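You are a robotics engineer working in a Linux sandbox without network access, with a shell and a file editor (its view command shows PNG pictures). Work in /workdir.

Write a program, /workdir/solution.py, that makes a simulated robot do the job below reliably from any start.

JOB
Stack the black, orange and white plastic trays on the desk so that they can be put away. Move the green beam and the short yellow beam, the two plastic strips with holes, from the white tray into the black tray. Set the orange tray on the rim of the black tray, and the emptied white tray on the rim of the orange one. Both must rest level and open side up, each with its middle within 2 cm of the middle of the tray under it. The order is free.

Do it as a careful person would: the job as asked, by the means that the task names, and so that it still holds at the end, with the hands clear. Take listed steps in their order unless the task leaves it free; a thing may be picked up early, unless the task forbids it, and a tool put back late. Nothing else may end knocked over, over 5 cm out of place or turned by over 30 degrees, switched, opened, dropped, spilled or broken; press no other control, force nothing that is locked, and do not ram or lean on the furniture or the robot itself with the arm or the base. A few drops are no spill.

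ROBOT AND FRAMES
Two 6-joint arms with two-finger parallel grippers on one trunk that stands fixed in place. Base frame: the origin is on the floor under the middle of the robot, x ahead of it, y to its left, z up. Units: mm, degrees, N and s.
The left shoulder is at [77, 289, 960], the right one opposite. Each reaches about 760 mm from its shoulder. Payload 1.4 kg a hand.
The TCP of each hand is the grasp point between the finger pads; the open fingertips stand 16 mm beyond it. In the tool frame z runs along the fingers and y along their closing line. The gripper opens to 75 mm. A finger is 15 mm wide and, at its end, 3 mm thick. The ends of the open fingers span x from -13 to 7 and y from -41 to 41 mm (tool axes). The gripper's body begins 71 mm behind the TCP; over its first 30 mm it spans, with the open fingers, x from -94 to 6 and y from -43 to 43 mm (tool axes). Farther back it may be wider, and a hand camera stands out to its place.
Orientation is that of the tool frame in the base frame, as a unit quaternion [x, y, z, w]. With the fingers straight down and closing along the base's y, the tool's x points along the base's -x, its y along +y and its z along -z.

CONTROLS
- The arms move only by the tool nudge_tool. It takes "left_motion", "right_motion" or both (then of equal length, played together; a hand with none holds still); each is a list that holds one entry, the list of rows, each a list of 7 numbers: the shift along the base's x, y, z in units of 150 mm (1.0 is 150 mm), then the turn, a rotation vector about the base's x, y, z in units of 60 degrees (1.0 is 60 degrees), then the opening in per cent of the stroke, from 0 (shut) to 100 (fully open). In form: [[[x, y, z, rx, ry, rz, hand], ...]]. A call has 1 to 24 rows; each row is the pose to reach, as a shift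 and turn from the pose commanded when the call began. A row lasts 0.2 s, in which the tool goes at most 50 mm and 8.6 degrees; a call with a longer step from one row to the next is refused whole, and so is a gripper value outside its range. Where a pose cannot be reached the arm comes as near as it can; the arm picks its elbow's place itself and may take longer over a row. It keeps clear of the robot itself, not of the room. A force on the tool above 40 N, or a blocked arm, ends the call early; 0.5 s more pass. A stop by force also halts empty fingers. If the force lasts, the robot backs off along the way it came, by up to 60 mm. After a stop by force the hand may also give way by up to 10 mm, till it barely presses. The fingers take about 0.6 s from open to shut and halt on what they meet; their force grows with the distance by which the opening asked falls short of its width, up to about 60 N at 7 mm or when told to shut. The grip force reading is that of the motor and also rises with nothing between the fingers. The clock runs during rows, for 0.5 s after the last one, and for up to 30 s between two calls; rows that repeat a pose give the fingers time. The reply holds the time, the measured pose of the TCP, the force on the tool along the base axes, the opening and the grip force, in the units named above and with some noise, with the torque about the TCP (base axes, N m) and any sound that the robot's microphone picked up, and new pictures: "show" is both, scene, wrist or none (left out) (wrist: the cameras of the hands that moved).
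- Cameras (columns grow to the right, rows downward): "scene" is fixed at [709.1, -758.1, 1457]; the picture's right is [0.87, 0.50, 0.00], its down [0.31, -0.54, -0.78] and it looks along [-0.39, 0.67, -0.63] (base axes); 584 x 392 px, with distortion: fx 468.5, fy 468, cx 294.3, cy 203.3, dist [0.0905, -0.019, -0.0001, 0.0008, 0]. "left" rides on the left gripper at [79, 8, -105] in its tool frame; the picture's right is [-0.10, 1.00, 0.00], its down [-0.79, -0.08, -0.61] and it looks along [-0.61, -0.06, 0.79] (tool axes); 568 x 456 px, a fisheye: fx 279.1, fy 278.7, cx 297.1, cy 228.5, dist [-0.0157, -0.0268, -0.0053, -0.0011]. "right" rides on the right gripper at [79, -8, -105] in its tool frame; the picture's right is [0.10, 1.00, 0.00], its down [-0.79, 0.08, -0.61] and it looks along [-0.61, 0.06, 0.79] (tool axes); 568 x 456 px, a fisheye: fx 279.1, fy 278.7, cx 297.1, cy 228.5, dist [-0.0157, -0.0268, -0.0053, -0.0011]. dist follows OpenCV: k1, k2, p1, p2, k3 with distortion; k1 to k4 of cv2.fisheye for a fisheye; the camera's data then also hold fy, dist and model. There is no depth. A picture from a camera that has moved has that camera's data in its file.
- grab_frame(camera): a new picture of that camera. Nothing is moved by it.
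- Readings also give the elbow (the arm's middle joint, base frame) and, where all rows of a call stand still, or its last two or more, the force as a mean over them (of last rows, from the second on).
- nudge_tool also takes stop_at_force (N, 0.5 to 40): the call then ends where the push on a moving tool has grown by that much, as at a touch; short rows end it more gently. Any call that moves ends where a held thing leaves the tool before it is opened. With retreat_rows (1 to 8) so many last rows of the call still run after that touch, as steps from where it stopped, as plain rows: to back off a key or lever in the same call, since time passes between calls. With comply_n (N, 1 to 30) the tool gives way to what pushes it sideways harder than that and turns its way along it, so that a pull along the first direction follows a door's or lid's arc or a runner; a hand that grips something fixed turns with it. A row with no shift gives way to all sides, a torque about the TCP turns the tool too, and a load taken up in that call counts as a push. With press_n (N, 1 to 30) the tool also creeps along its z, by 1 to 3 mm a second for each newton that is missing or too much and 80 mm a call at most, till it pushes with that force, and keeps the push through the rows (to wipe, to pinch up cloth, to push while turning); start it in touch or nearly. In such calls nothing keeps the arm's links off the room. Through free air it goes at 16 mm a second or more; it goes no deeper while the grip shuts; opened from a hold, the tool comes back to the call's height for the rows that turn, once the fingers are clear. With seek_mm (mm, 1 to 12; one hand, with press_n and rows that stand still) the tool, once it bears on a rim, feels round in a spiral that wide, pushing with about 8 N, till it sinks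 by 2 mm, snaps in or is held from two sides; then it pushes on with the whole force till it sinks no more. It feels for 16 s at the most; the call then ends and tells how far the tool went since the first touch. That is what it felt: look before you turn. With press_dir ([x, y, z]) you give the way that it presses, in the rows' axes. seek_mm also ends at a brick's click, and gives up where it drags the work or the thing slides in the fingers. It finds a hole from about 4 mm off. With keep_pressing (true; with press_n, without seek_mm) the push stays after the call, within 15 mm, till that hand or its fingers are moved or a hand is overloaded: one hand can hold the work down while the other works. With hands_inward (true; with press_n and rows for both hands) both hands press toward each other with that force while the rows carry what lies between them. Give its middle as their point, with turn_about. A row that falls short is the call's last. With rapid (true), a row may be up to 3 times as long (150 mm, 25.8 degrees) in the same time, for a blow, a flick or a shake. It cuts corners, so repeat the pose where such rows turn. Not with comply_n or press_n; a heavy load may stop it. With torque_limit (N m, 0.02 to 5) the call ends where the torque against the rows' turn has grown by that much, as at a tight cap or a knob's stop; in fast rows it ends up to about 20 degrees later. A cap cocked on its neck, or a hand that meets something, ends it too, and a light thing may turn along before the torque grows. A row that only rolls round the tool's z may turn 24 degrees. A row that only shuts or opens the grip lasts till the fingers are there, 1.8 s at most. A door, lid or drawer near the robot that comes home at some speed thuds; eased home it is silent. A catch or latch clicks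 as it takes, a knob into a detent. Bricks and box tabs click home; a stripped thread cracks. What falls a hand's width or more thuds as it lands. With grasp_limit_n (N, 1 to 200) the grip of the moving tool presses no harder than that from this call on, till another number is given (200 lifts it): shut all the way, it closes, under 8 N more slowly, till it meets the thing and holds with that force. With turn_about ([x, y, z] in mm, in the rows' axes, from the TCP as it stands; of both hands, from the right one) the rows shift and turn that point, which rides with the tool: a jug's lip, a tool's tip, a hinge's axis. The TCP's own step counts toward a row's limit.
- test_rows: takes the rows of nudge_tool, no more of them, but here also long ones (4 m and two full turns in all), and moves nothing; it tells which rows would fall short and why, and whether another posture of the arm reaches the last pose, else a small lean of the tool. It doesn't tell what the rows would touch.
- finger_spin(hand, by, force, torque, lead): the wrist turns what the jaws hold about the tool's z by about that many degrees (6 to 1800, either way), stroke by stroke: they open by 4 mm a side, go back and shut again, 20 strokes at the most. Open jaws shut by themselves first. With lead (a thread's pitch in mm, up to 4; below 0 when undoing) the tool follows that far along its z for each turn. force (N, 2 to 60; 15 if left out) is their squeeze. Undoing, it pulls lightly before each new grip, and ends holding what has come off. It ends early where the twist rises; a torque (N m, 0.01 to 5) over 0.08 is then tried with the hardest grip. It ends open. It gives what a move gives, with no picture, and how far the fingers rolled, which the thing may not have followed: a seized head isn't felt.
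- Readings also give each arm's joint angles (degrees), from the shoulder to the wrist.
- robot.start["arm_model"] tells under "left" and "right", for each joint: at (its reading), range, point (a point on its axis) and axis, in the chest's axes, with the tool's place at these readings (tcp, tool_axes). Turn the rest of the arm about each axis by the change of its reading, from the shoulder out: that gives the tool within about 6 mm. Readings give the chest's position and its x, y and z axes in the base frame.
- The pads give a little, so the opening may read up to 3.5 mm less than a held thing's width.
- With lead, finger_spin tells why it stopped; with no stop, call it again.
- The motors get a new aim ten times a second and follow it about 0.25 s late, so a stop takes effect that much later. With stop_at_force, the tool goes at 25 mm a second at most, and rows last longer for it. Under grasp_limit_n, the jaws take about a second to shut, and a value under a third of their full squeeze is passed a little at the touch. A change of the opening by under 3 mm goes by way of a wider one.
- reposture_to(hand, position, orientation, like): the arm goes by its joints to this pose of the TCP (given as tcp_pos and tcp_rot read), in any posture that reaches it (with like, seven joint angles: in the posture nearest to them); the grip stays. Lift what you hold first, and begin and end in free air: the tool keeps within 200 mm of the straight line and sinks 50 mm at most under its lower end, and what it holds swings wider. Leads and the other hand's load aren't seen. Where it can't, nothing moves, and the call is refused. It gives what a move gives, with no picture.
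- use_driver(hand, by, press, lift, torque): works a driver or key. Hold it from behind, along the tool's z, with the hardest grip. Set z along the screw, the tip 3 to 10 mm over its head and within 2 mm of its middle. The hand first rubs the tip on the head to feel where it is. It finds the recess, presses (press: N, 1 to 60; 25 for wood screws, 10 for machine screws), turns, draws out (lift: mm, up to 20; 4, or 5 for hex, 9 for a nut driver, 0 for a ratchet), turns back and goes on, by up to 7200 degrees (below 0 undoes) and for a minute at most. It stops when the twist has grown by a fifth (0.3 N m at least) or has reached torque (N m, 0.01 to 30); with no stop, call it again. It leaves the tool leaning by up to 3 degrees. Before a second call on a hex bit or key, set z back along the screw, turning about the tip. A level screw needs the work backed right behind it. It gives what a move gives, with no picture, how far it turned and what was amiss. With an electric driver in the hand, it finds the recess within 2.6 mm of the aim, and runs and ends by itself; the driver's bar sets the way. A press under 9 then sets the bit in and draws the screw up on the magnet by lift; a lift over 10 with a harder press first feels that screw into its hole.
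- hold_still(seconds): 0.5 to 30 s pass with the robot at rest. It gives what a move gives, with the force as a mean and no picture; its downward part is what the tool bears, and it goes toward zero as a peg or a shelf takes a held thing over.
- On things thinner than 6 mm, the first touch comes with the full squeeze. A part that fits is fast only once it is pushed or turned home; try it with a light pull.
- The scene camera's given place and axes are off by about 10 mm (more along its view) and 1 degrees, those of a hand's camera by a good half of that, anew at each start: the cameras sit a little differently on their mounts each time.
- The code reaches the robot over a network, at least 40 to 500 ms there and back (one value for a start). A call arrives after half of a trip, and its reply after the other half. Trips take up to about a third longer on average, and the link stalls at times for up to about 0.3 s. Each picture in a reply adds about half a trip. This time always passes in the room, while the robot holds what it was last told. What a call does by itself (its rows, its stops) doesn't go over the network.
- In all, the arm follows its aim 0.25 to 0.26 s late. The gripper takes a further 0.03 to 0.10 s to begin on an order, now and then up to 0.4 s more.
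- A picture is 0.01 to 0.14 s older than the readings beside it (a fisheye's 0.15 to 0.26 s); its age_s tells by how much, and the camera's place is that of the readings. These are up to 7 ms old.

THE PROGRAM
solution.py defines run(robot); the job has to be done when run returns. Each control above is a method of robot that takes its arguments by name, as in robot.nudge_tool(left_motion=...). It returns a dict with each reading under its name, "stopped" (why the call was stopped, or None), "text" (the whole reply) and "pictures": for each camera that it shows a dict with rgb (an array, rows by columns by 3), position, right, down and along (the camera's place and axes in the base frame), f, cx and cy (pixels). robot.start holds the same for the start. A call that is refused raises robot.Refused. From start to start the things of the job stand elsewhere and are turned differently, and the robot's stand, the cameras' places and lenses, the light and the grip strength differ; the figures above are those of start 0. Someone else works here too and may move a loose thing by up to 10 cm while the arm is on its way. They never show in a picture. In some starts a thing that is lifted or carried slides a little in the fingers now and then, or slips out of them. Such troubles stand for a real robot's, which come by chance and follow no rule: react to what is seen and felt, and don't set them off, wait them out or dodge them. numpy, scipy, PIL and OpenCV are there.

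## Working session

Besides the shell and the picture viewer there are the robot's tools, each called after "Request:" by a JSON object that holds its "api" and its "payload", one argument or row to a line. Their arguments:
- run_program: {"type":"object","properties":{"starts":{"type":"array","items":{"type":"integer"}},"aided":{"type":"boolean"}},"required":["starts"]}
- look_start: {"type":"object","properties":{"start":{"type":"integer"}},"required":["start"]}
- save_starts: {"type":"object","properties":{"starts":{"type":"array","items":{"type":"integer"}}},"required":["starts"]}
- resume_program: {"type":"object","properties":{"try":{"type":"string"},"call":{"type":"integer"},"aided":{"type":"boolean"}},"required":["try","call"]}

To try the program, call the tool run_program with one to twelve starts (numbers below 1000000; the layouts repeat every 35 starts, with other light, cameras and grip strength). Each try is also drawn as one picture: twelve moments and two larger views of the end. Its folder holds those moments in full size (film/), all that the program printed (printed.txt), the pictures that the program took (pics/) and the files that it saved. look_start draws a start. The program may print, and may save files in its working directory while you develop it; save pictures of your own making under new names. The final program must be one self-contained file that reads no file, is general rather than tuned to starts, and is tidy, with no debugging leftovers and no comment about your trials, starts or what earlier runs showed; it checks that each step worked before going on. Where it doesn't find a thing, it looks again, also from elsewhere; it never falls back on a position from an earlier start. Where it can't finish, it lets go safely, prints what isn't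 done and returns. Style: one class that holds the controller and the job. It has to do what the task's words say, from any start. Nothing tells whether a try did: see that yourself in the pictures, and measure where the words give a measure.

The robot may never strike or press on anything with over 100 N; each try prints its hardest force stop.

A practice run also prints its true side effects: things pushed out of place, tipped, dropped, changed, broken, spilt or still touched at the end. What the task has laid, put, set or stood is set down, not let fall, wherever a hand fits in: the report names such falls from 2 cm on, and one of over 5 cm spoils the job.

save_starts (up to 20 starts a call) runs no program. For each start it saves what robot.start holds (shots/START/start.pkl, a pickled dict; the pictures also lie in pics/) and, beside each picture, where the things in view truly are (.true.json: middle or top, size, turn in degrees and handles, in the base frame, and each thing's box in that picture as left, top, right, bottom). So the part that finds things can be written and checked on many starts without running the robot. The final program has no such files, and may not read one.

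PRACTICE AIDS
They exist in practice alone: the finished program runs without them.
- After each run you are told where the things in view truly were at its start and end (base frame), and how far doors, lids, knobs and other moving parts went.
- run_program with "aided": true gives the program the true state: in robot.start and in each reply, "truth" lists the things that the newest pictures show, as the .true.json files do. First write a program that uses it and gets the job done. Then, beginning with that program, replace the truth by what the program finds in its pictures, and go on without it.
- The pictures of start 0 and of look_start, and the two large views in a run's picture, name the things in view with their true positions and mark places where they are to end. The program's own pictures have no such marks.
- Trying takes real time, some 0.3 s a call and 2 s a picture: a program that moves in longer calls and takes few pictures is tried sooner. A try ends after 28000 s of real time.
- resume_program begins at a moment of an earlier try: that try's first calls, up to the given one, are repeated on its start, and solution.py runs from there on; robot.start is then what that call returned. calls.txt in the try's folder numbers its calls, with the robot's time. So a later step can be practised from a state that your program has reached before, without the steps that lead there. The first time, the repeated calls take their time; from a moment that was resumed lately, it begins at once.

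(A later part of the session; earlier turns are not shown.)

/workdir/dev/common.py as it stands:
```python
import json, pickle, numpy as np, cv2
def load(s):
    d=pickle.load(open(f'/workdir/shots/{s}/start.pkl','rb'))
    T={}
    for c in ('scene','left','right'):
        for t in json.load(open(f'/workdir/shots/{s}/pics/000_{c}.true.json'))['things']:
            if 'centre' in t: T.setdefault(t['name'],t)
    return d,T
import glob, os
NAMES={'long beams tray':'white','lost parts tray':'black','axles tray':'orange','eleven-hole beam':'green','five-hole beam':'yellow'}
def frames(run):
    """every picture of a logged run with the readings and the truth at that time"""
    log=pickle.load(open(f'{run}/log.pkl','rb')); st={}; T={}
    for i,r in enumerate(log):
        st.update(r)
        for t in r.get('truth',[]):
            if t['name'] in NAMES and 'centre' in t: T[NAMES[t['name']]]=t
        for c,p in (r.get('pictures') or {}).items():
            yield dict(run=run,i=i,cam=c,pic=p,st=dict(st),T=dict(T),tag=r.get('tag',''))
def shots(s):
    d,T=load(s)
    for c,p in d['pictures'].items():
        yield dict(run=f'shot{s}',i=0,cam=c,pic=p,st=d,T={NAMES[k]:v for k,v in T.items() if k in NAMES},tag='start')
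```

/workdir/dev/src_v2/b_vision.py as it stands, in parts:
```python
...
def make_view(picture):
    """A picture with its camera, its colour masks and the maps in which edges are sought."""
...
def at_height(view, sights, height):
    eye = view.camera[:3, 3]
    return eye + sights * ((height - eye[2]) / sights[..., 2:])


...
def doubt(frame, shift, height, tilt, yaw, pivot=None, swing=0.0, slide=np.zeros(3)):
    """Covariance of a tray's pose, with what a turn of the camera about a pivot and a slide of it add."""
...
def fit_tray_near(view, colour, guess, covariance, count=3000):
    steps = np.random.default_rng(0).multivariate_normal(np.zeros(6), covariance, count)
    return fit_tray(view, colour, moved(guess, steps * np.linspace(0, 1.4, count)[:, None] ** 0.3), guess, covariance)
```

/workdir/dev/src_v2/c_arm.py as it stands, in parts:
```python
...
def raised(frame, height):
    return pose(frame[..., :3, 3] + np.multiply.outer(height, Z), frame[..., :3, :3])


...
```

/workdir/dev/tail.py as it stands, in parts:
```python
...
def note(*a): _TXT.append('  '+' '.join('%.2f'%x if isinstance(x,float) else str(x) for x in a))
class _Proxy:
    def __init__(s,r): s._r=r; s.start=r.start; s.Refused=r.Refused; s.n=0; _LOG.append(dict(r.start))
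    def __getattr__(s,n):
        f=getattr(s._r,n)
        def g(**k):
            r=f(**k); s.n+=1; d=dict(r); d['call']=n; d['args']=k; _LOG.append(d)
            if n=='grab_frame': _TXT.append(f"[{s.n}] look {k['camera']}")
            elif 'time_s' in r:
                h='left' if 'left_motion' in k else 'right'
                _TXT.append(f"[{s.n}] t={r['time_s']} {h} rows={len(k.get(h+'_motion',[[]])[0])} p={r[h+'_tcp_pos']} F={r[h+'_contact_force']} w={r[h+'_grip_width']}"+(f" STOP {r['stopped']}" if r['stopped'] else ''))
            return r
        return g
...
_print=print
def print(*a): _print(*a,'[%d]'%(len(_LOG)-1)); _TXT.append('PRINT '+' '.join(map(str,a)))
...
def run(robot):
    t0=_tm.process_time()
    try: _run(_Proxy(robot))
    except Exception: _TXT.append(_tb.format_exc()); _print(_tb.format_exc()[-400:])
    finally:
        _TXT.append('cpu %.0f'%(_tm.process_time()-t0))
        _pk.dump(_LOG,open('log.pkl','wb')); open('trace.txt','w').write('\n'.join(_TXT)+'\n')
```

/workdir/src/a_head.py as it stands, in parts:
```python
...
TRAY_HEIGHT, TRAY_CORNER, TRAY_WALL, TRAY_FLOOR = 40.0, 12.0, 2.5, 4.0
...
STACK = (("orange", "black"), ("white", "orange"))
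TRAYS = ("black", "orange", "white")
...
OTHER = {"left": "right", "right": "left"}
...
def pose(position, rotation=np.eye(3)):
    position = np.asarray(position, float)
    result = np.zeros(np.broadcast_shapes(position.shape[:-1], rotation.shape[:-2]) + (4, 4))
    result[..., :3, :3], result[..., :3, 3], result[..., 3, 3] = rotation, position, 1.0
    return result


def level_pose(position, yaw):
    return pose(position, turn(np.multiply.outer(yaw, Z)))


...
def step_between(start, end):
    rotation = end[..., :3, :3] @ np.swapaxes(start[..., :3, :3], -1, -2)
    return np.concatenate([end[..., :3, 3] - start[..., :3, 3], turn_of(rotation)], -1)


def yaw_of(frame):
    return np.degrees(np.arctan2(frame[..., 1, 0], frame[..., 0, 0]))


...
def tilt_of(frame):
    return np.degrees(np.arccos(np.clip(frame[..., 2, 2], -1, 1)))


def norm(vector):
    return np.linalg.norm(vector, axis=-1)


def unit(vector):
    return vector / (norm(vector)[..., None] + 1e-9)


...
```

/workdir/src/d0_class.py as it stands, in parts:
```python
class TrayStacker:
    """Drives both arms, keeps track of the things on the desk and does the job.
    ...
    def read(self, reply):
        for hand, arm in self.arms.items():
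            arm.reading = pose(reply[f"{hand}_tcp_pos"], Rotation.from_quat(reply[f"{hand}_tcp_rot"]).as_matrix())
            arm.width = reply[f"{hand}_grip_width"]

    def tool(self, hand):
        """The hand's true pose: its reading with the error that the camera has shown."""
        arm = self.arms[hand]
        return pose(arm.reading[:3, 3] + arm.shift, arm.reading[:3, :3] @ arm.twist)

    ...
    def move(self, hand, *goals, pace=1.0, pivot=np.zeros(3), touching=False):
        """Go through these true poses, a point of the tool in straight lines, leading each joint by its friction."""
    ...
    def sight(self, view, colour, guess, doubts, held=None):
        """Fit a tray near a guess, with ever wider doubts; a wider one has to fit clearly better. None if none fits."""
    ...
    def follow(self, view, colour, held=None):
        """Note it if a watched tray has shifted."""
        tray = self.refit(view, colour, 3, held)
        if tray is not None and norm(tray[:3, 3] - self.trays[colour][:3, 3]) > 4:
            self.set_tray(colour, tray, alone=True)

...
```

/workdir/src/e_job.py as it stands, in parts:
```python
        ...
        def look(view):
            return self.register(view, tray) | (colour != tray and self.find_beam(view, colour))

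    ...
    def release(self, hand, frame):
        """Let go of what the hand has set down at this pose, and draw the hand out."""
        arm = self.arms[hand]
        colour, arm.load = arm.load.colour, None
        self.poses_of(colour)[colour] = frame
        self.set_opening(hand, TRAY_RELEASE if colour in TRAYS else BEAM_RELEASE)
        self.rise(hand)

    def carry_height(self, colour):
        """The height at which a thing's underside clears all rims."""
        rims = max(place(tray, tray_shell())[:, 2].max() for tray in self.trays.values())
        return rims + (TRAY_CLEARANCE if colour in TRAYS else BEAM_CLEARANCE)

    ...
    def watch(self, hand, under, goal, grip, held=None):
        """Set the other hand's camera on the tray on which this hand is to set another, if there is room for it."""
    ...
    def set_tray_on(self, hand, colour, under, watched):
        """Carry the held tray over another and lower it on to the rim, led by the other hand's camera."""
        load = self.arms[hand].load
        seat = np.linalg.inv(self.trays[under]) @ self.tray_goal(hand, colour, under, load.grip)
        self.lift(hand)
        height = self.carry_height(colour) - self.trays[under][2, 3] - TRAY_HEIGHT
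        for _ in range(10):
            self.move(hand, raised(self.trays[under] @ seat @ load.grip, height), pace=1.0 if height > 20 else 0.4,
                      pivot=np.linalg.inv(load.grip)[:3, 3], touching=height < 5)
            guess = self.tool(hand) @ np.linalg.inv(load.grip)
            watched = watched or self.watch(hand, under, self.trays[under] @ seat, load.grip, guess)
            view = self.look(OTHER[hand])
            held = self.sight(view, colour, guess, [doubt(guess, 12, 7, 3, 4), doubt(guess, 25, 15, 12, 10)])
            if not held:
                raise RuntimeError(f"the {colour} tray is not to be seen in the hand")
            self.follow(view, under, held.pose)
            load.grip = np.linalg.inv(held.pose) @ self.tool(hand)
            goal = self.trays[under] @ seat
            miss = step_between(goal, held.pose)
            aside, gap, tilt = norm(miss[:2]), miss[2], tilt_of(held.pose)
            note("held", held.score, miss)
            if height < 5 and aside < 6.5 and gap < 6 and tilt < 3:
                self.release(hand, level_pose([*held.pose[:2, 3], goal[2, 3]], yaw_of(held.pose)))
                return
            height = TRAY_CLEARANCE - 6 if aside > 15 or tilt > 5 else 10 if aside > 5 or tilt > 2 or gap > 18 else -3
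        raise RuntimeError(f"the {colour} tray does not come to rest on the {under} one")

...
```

View /workdir/dev/m0.png

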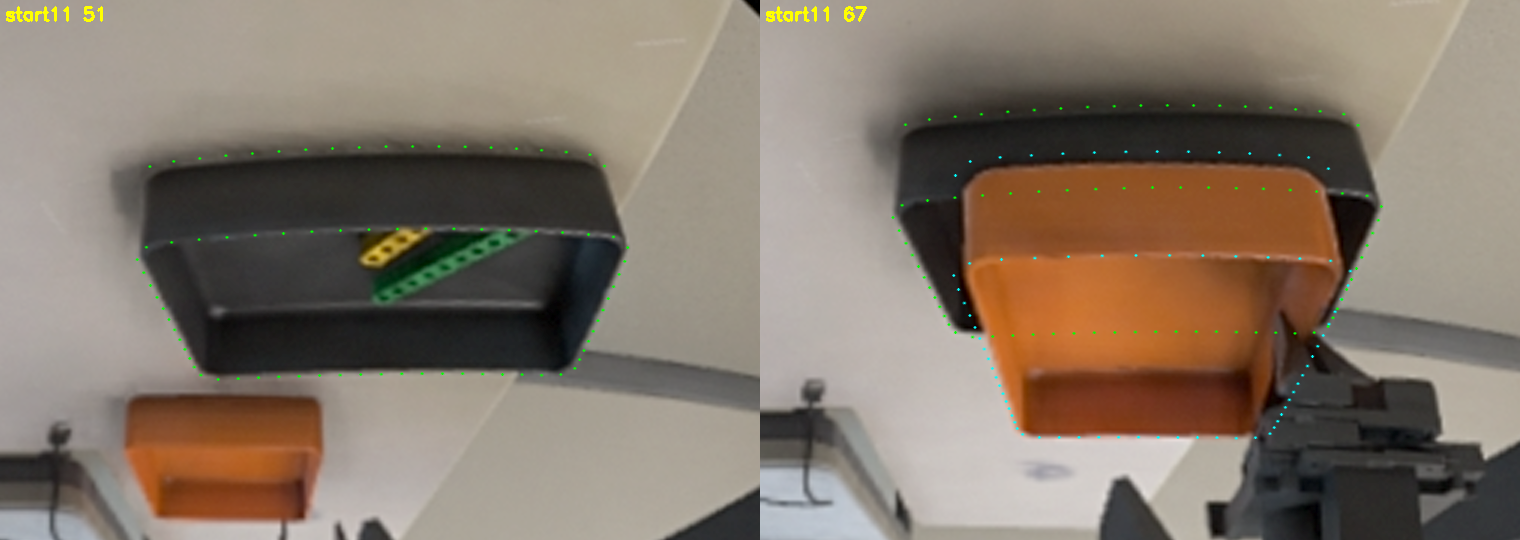

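```bash
cd /workdir/dev; cat > cal4.py <<'E'
"""held tray against the one under it: fitted minus true, along the view and sideways"""
from lib import *
import lib,re
def cases(pat):
    for run in sorted(glob.glob('/workdir/runs/'+pat+'*')):
        if not os.path.exists(run+'/log.pkl'): continue
        log=pickle.load(open(run+'/log.pkl','rb')); T={}; st={}; seen={}
        for i,r in enumerate(log):
            st.update(r)
            for t in r.get('truth',[]):
                if t['name'] in NAMES and 'centre' in t: T[NAMES[t['name']]]=t
            F=r.get('fits',[])
            if len(F)<2 or 'scene' in r['pictures']: continue
            h=list(r['pictures'])[0]
            if not 1<st[OTHER[h]+'_grip_width']<6 or (F[0][0],F[-1][0]) not in STACK or F[0][3]<0.45 or F[-1][3]<0.4: continue
            seen[F[0][0]]=seen.get(F[0][0],0)+1
            if seen[F[0][0]]==2: yield run[-7:],i,r['pictures'][h],F[0],[f for f in F if f[0]==F[-1][0]][0],dict(T)
C=list(cases(sys.argv[1] if len(sys.argv)>1 else '0[01][089]'))
def test(mod,show=False):
    R={'orange':[],'white':[]}
    for run,i,p,a,b,T in C:
        v=make_view(p); mod(v); v.camera=a[2]; out=[]
        for f,d in ((a,(12,7,3,4)),(b,(3,1.5,0.7,2))):
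            v.hidden=np.unpackbits(f[4]).reshape(v.hidden.shape); g=f[1]
            out.append(fit_tray_near(v,f[0],g,doubt(g,*d),300))
        e=out[0].pose[:3,3]-out[1].pose[:3,3]-(np.array(T[a[0]]['centre'])-T[b[0]]['centre'])
        d=unit(a[1][:3,3]-v.camera[:3,3]); flat=e-d*e[2]/d[2]
        R[a[0]].append((e@d,norm(e[:2]),norm(flat[:2]),out[0].score,out[1].score))
    for c,r in R.items():
        r=np.array(r); print(c,'along',np.round(r[:,0]).astype(int).tolist(),'mean %.1f sd %.1f'%(r[:,0].mean(),r[:,0].std()),'xy max %.1f'%r[:,1].max(),'with true z %.1f'%r[:,2].max(),'scores',np.round(100*r[:,3:].min(0)),np.round(100*r[:,3:].mean(0)))
if __name__=='__main__':
    print([c[0] for c in C if c[3][0]=='orange'])
    test(lambda v:None)
    def lin(s):
        def f(v):
            r,g,b=np.moveaxis(v.rgb,-1,0); v.edges['orange']=(r-b)/(cv2.GaussianBlur(r+b,(0,0),s)+25)/0.06
        return f
    for s in (3,8): print('lin',s); test(lin(s))
E
python3 cal4.py
```

```text
['_start1', '_start3', '_start5', 'start10', 'start12', 'start19', '_start4', '_start6', '_start7', '_start8', '_start9', 'start11', 'start14', 'start15']
orange along [-4, 4, -10, -3, 3, -11, 3, -6, 0, -1, 0, -9, -5, 4] mean -2.5 sd 5.0 xy max 11.0 with true z 5.1 scores [60. 48.] [65. 55.]
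white along [-7, -10, -1, -3, 2, 0, -6, 0, 1, -3, 4, -1, -1] mean -1.9 sd 3.8 xy max 8.8 with true z 3.6 scores [53. 46.] [64. 50.]
lin 3
orange along [-10, 2, -10, -1, -4, -4, 0, -3, -1, 0, -1, -4, -4, 0] mean -2.9 sd 3.4 xy max 9.4 with true z 4.9 scores [59. 48.] [65. 55.]
white along [-6, -11, -1, -2, 2, 0, -5, 0, 2, -2, 3, -1, -1] mean -1.7 sd 3.5 xy max 9.1 with true z 4.1 scores [53. 48.] [64. 52.]
lin 8
orange along [-9, 2, -10, -1, -4, -4, 0, -3, -1, 0, -2, -3, -4, -1] mean -2.8 sd 3.3 xy max 9.0 with true z 4.9 scores [58. 48.] [65. 55.]
white along [-6, -11, -2, -2, 2, 0, -5, 0, 1, -2, 3, -1, -1] mean -1.8 sd 3.5 xy max 9.5 with true z 3.9 scores [53. 50.] [64. 53.]
```

```bash
cd /workdir; python3 - <<'E'
p='/workdir/src/e_job.py'; s=open(p).read()
a=s.index("        height = self.carry_height(colour) - self.trays[under][2, 3] - TRAY_HEIGHT\n")
b=s.index('        raise RuntimeError(f"the {colour} tray does not come to rest')
s=s[:a]+'''        heights = [self.carry_height(colour) - self.trays[under][2, 3] - TRAY_HEIGHT]
        for _ in range(10):
            self.move(hand, *(raised(self.trays[under] @ seat @ load.grip, height) for height in heights),
                      pace=1.0 if heights[0] > 25 else 0.4, pivot=np.linalg.inv(load.grip)[:3, 3], touching=heights[-1] < 0)
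            guess = self.tool(hand) @ np.linalg.inv(load.grip)
            watched = watched or self.watch(hand, under, self.trays[under] @ seat, load.grip, guess)
            view = self.look(OTHER[hand])
            fit = self.sight(view, colour, guess, [doubt(guess, 12, 6, 3, 4), doubt(guess, 25, 15, 12, 10)])
            if not fit:
                raise RuntimeError(f"the {colour} tray is not to be seen in the hand")
            self.follow(view, under, fit.pose)
            held, goal = fit.pose.copy(), self.trays[under] @ seat
            gap, tilt = held[2, 3] - goal[2, 3], tilt_of(held)
            rests = heights[-1] < 0 and abs(gap) < 12 and tilt < 3.5
            if rests:                         # the rim's height tells the distance better than the picture does
                held[:3, 3] = at_height(view, held[:3, 3] - view.camera[:3, 3], goal[2, 3])
            load.grip, aside = np.linalg.inv(held) @ self.tool(hand), norm(held[:2, 3] - goal[:2, 3])
            note("held", fit.score, gap, step_between(goal, held))
            if rests and aside < 6.5:
                self.release(hand, level_pose(held[:3, 3], yaw_of(held)))
                return
            if aside > 15 or tilt > 5:
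                heights = [22]
            elif rests:
                heights = [8, -5]
            else:
                heights = [10] if aside > 5 or tilt > 2 or gap > 18 else [-5]
'''+s[b:]
open(p,'w').write(s)
s=open('/workdir/dev/tail.py').read()
s=s.replace("            r=f(**k); s.n+=1;","            if n=='nudge_tool': k=_meddle(k)\n            r=f(**k); s.n+=1;")
s=s.replace("class _Proxy:","def _meddle(k): return k\nclass _Proxy:")
s=s.replace("_print(_tb.format_exc()[-400:])","_print(_tb.format_exc()[-120:])")
open('/workdir/dev/tail.py','w').write(s)
E
cat > dev/drop.py <<'E'
# ---- development only: open the fingers for a moment during a carry
import os as _os
_R=np.random.default_rng(int.from_bytes(_os.urandom(4),'little')); _DONE=set(); _ME=[]
_init=TrayStacker.__init__
def _i(s,r): _ME.append(s); _init(s,r)
TrayStacker.__init__=_i
def _meddle(k):
    (key,(rows,)),=k.items(); arm=_ME[0].arms[key.split('_')[0]]
    if arm.load and arm.load.colour in _WHAT and arm.load.colour not in _DONE and len(rows)>8 and np.hypot(*rows[-1][:2])>0.5:
        _DONE.add(arm.load.colour); i=int(_R.uniform(*_WHEN)*(len(rows)-1))
        hold=[rows[i][:6]+[25 if arm.load.colour in TRAYS else 22]]*3
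        rows=rows[:i+1]+hold+rows[i+1:]+[rows[-1]]*2
        if len(rows)>24: return k if _DONE.discard(arm.load.colour) is None else k
        note('FORCED DROP',arm.load.colour,i,len(rows)); return {key:[rows]}
    return k
E
cat > build.sh <<'E'
#!/bin/bash
cd /workdir
cat src/a_head.py src/b_vision.py src/c_arm.py src/d0_class.py src/d_plan.py src/e_job.py > solution.py
[ "$1" = final ] || cat dev/tail.py >> solution.py
[ "$1" = drop ] && { echo "_WHAT='$2'.split(); _WHEN=($3)" >> solution.py; cat dev/drop.py >> solution.py; }
python3 -m py_compile solution.py && wc -l solution.py
E
./build.sh; python3 -m pyflakes solution.py 2>&1 | head
```

```text
1331 solution.py
python3.13: No module named pyflakes
```

Request:
{"api": "run_program", "payload": {
  "starts": [12,31],
  "aided": true
}}

```text
start 12: the program ran to its end; ended at 255 s after 79 calls; force stops 0; side effects: none; picture: runs/011_start12/film.png
truly, at the start (base frame, mm): eleven-hole beam middle [500.0, -180.0, 749.0], turned -90.0 degrees; lost parts tray top [539.0, 158.0, 743.0], turned 158.0 degrees; five-hole beam middle [455.0, -180.0, 749.0], turned -90.0 degrees; axles tray middle [541.0, 379.0, 760.0], turned -90.0 degrees; lost parts tray middle [539.0, 158.0, 760.0], turned 158.0 degrees; long beams tray middle [480.0, -180.0, 760.0], turned -90.0 degrees; main keyboard first control key middle [387.0, -469.0, 757.0], slid to -0.0 (shut 0.0, open 4.0); main keyboard first system key middle [393.0, -492.0, 757.0], slid to -0.0 (shut 0.0, open 4.0); main keyboard first shift key middle [408.0, -473.0, 757.0], slid to -0.0 (shut 0.0, open 4.0); main keyboard caps lock key middle [425.0, -463.0, 757.0], slid to -0.0 (shut 0.0, open 4.0); main keyboard first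 alt key middle [400.0, -515.0, 757.0], slid to -0.0 (shut 0.0, open 4.0); main keyboard letter z key middle [416.0, -503.0, 757.0], slid to -0.0 (shut 0.0, open 4.0); main keyboard letter a key middle [432.0, -489.0, 757.0], slid to -0.0 (shut 0.0, open 4.0); main keyboard tab key middle [442.0, -456.0, 757.0], slid to -0.0 (shut 0.0, open 4.0); main keyboard letter x key middle [421.0, -521.0, 757.0], slid to -0.0 (shut 0.0, open 4.0); main keyboard letter q key middle [449.0, -479.0, 757.0], slid to -0.0 (shut 0.0, open 4.0)
truly, at the end (base frame, mm): axles tray middle [540.0, 159.0, 800.0], turned -115.0 degrees; lost parts tray middle [540.0, 159.0, 760.0], turned 158.0 degrees; long beams tray middle [542.0, 162.0, 840.0], turned -16.0 degrees; main keyboard first control key middle [387.0, -469.0, 757.0], slid to -0.0 (shut 0.0, open 4.0); main keyboard first shift key middle [408.0, -473.0, 757.0], slid to -0.0 (shut 0.0, open 4.0); main keyboard caps lock key middle [425.0, -463.0, 757.0], slid to -0.0 (shut 0.0, open 4.0); main keyboard tab key middle [442.0, -456.0, 757.0], slid to -0.0 (shut 0.0, open 4.0); main keyboard first system key middle [393.0, -492.0, 757.0], slid to -0.0 (shut 0.0, open 4.0); main keyboard grave key middle [459.0, -446.0, 757.0], slid to -0.0 (shut 0.0, open 4.0); main keyboard letter a key middle [432.0, -489.0, 757.0], slid to -0.0 (shut 0.0, open 4.0); main keyboard letter q key middle [449.0, -479.0, 757.0], slid to -0.0 (shut 0.0, open 4.0); main keyboard digit one key middle [464.0, -464.0, 757.0], slid to -0.0 (shut 0.0, open 4.0); red ball middle [520.0, -368.0, 766.0], turned -90.0 degrees; main keyboard escape key middle [485.0, -439.0, 757.0], slid to -0.0 (shut 0.0, open 4.0); main keyboard letter z key middle [416.0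, -503.0, 757.0], slid to -0.0 (shut 0.0, open 4.0); main keyboard first alt key middle [400.0, -515.0, 757.0], slid to -0.0 (shut 0.0, open 4.0)
truly, parts that move: main keyboard first control key slides from 0 (shut) to 4 (open) mm: -0 at the start, -0 to -0 on the way, -0 at the end; main keyboard first system key slides from 0 (shut) to 4 (open) mm: -0 at the start, -0 to -0 on the way, -0 at the end; main keyboard first shift key slides from 0 (shut) to 4 (open) mm: -0 at the start, -0 to -0 on the way, -0 at the end; main keyboard caps lock key slides from 0 (shut) to 4 (open) mm: -0 at the start, -0 to -0 on the way, -0 at the end; main keyboard first alt key slides from 0 (shut) to 4 (open) mm: -0 at the start, -0 to -0 on the way, -0 at the end; main keyboard letter z key slides from 0 (shut) to 4 (open) mm: -0 at the start, -0 to -0 on the way, -0 at the end; main keyboard letter a key slides from 0 (shut) to 4 (open) mm: -0 at the start, -0 to -0 on the way, -0 at the end; main keyboard tab key slides from 0 (shut) to 4 (open) mm: -0 at the start, -0 to -0 on the way, -0 at the end
done [79]

start 31: the program ran to its end; ended at 254 s after 74 calls; force stops 0; side effects: none; picture: runs/011_start31/film.png
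truly, at the start (base frame, mm): eleven-hole beam middle [600.0, -230.0, 749.0], turned -90.0 degrees; lost parts tray top [647.0, 39.0, 743.0], turned -83.0 degrees; five-hole beam middle [555.0, -230.0, 749.0], turned -90.0 degrees; axles tray middle [535.0, 255.0, 760.0], turned -90.0 degrees; lost parts tray middle [647.0, 39.0, 760.0], turned -83.0 degrees; long beams tray middle [580.0, -230.0, 760.0], turned -90.0 degrees; main keyboard first control key middle [487.0, -519.0, 757.0], slid to -0.0 (shut 0.0, open 4.0); main keyboard first system key middle [493.0, -542.0, 757.0], slid to -0.0 (shut 0.0, open 4.0); main keyboard first shift key middle [508.0, -523.0, 757.0], slid to -0.0 (shut 0.0, open 4.0); main keyboard first alt key middle [500.0, -565.0, 757.0], slid to -0.0 (shut 0.0, open 4.0); main keyboard caps lock key middle [525.0, -514.0, 757.0], slid to -0.0 (shut 0.0, open 4.0); main keyboard letter z key middle [516.0, -553.0, 757.0], slid to -0.0 (shut 0.0, open 4.0); main keyboard letter x key middle [521.0, -571.0, 757.0], slid to -0.0 (shut 0.0, open 4.0); main keyboard letter a key middle [532.0, -539.0, 757.0], slid to -0.0 (shut 0.0, open 4.0); main keyboard tab key middle [542.0, -506.0, 757.0], slid to -0.0 (shut 0.0, open 4.0); main keyboard letter s key middle [537.0, -557.0, 757.0], slid to -0.0 (shut 0.0, open 4.0)
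truly, at the end (base frame, mm): lost parts tray top [648.0, 39.0, 743.0], turned -83.0 degrees; axles tray middle [648.0, 36.0, 800.0], turned -158.0 degrees; lost parts tray middle [648.0, 39.0, 760.0], turned -83.0 degrees; long beams tray middle [649.0, 36.0, 840.0], turned -89.0 degrees; main keyboard first control key middle [487.0, -519.0, 757.0], slid to -0.0 (shut 0.0, open 4.0); main keyboard first shift key middle [508.0, -523.0, 757.0], slid to -0.0 (shut 0.0, open 4.0); main keyboard first system key middle [493.0, -542.0, 757.0], slid to -0.0 (shut 0.0, open 4.0); main keyboard caps lock key middle [525.0, -514.0, 757.0], slid to -0.0 (shut 0.0, open 4.0); main keyboard tab key middle [542.0, -506.0, 757.0], slid to -0.0 (shut 0.0, open 4.0); main keyboard grave key middle [559.0, -496.0, 757.0], slid to -0.0 (shut 0.0, open 4.0); main keyboard first alt key middle [500.0, -565.0, 757.0], slid to -0.0 (shut 0.0, open 4.0); main keyboard letter z key middle [516.0, -553.0, 757.0], slid to -0.0 (shut 0.0, open 4.0); main keyboard letter a key middle [532.0, -539.0, 757.0], slid to -0.0 (shut 0.0, open 4.0); main keyboard letter q key middle [549.0, -529.0, 757.0], slid to -0.0 (shut 0.0, open 4.0); main keyboard digit one key middle [564.0, -514.0, 757.0], slid to -0.0 (shut 0.0, open 4.0); main keyboard escape key middle [585.0, -489.0, 757.0], slid to -0.0 (shut 0.0, open 4.0)
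truly, parts that move: main keyboard first control key slides from 0 (shut) to 4 (open) mm: -0 at the start, -0 to -0 on the way, -0 at the end; main keyboard first system key slides from 0 (shut) to 4 (open) mm: -0 at the start, -0 to -0 on the way, -0 at the end; main keyboard first shift key slides from 0 (shut) to 4 (open) mm: -0 at the start, -0 to -0 on the way, -0 at the end; main keyboard first alt key slides from 0 (shut) to 4 (open) mm: -0 at the start, -0 to -0 on the way, -0 at the end; main keyboard caps lock key slides from 0 (shut) to 4 (open) mm: -0 at the start, -0 to -0 on the way, -0 at the end; main keyboard letter z key slides from 0 (shut) to 4 (open) mm: -0 at the start, -0 to -0 on the way, -0 at the end; main keyboard letter x key slides from 0 (shut) to 4 (open) mm: -0 at the start, -0 to -0 on the way, -0 at the end; main keyboard letter a key slides from 0 (shut) to 4 (open) mm: -0 at the start, -0 to -0 on the way, -0 at the end
done [74]
```

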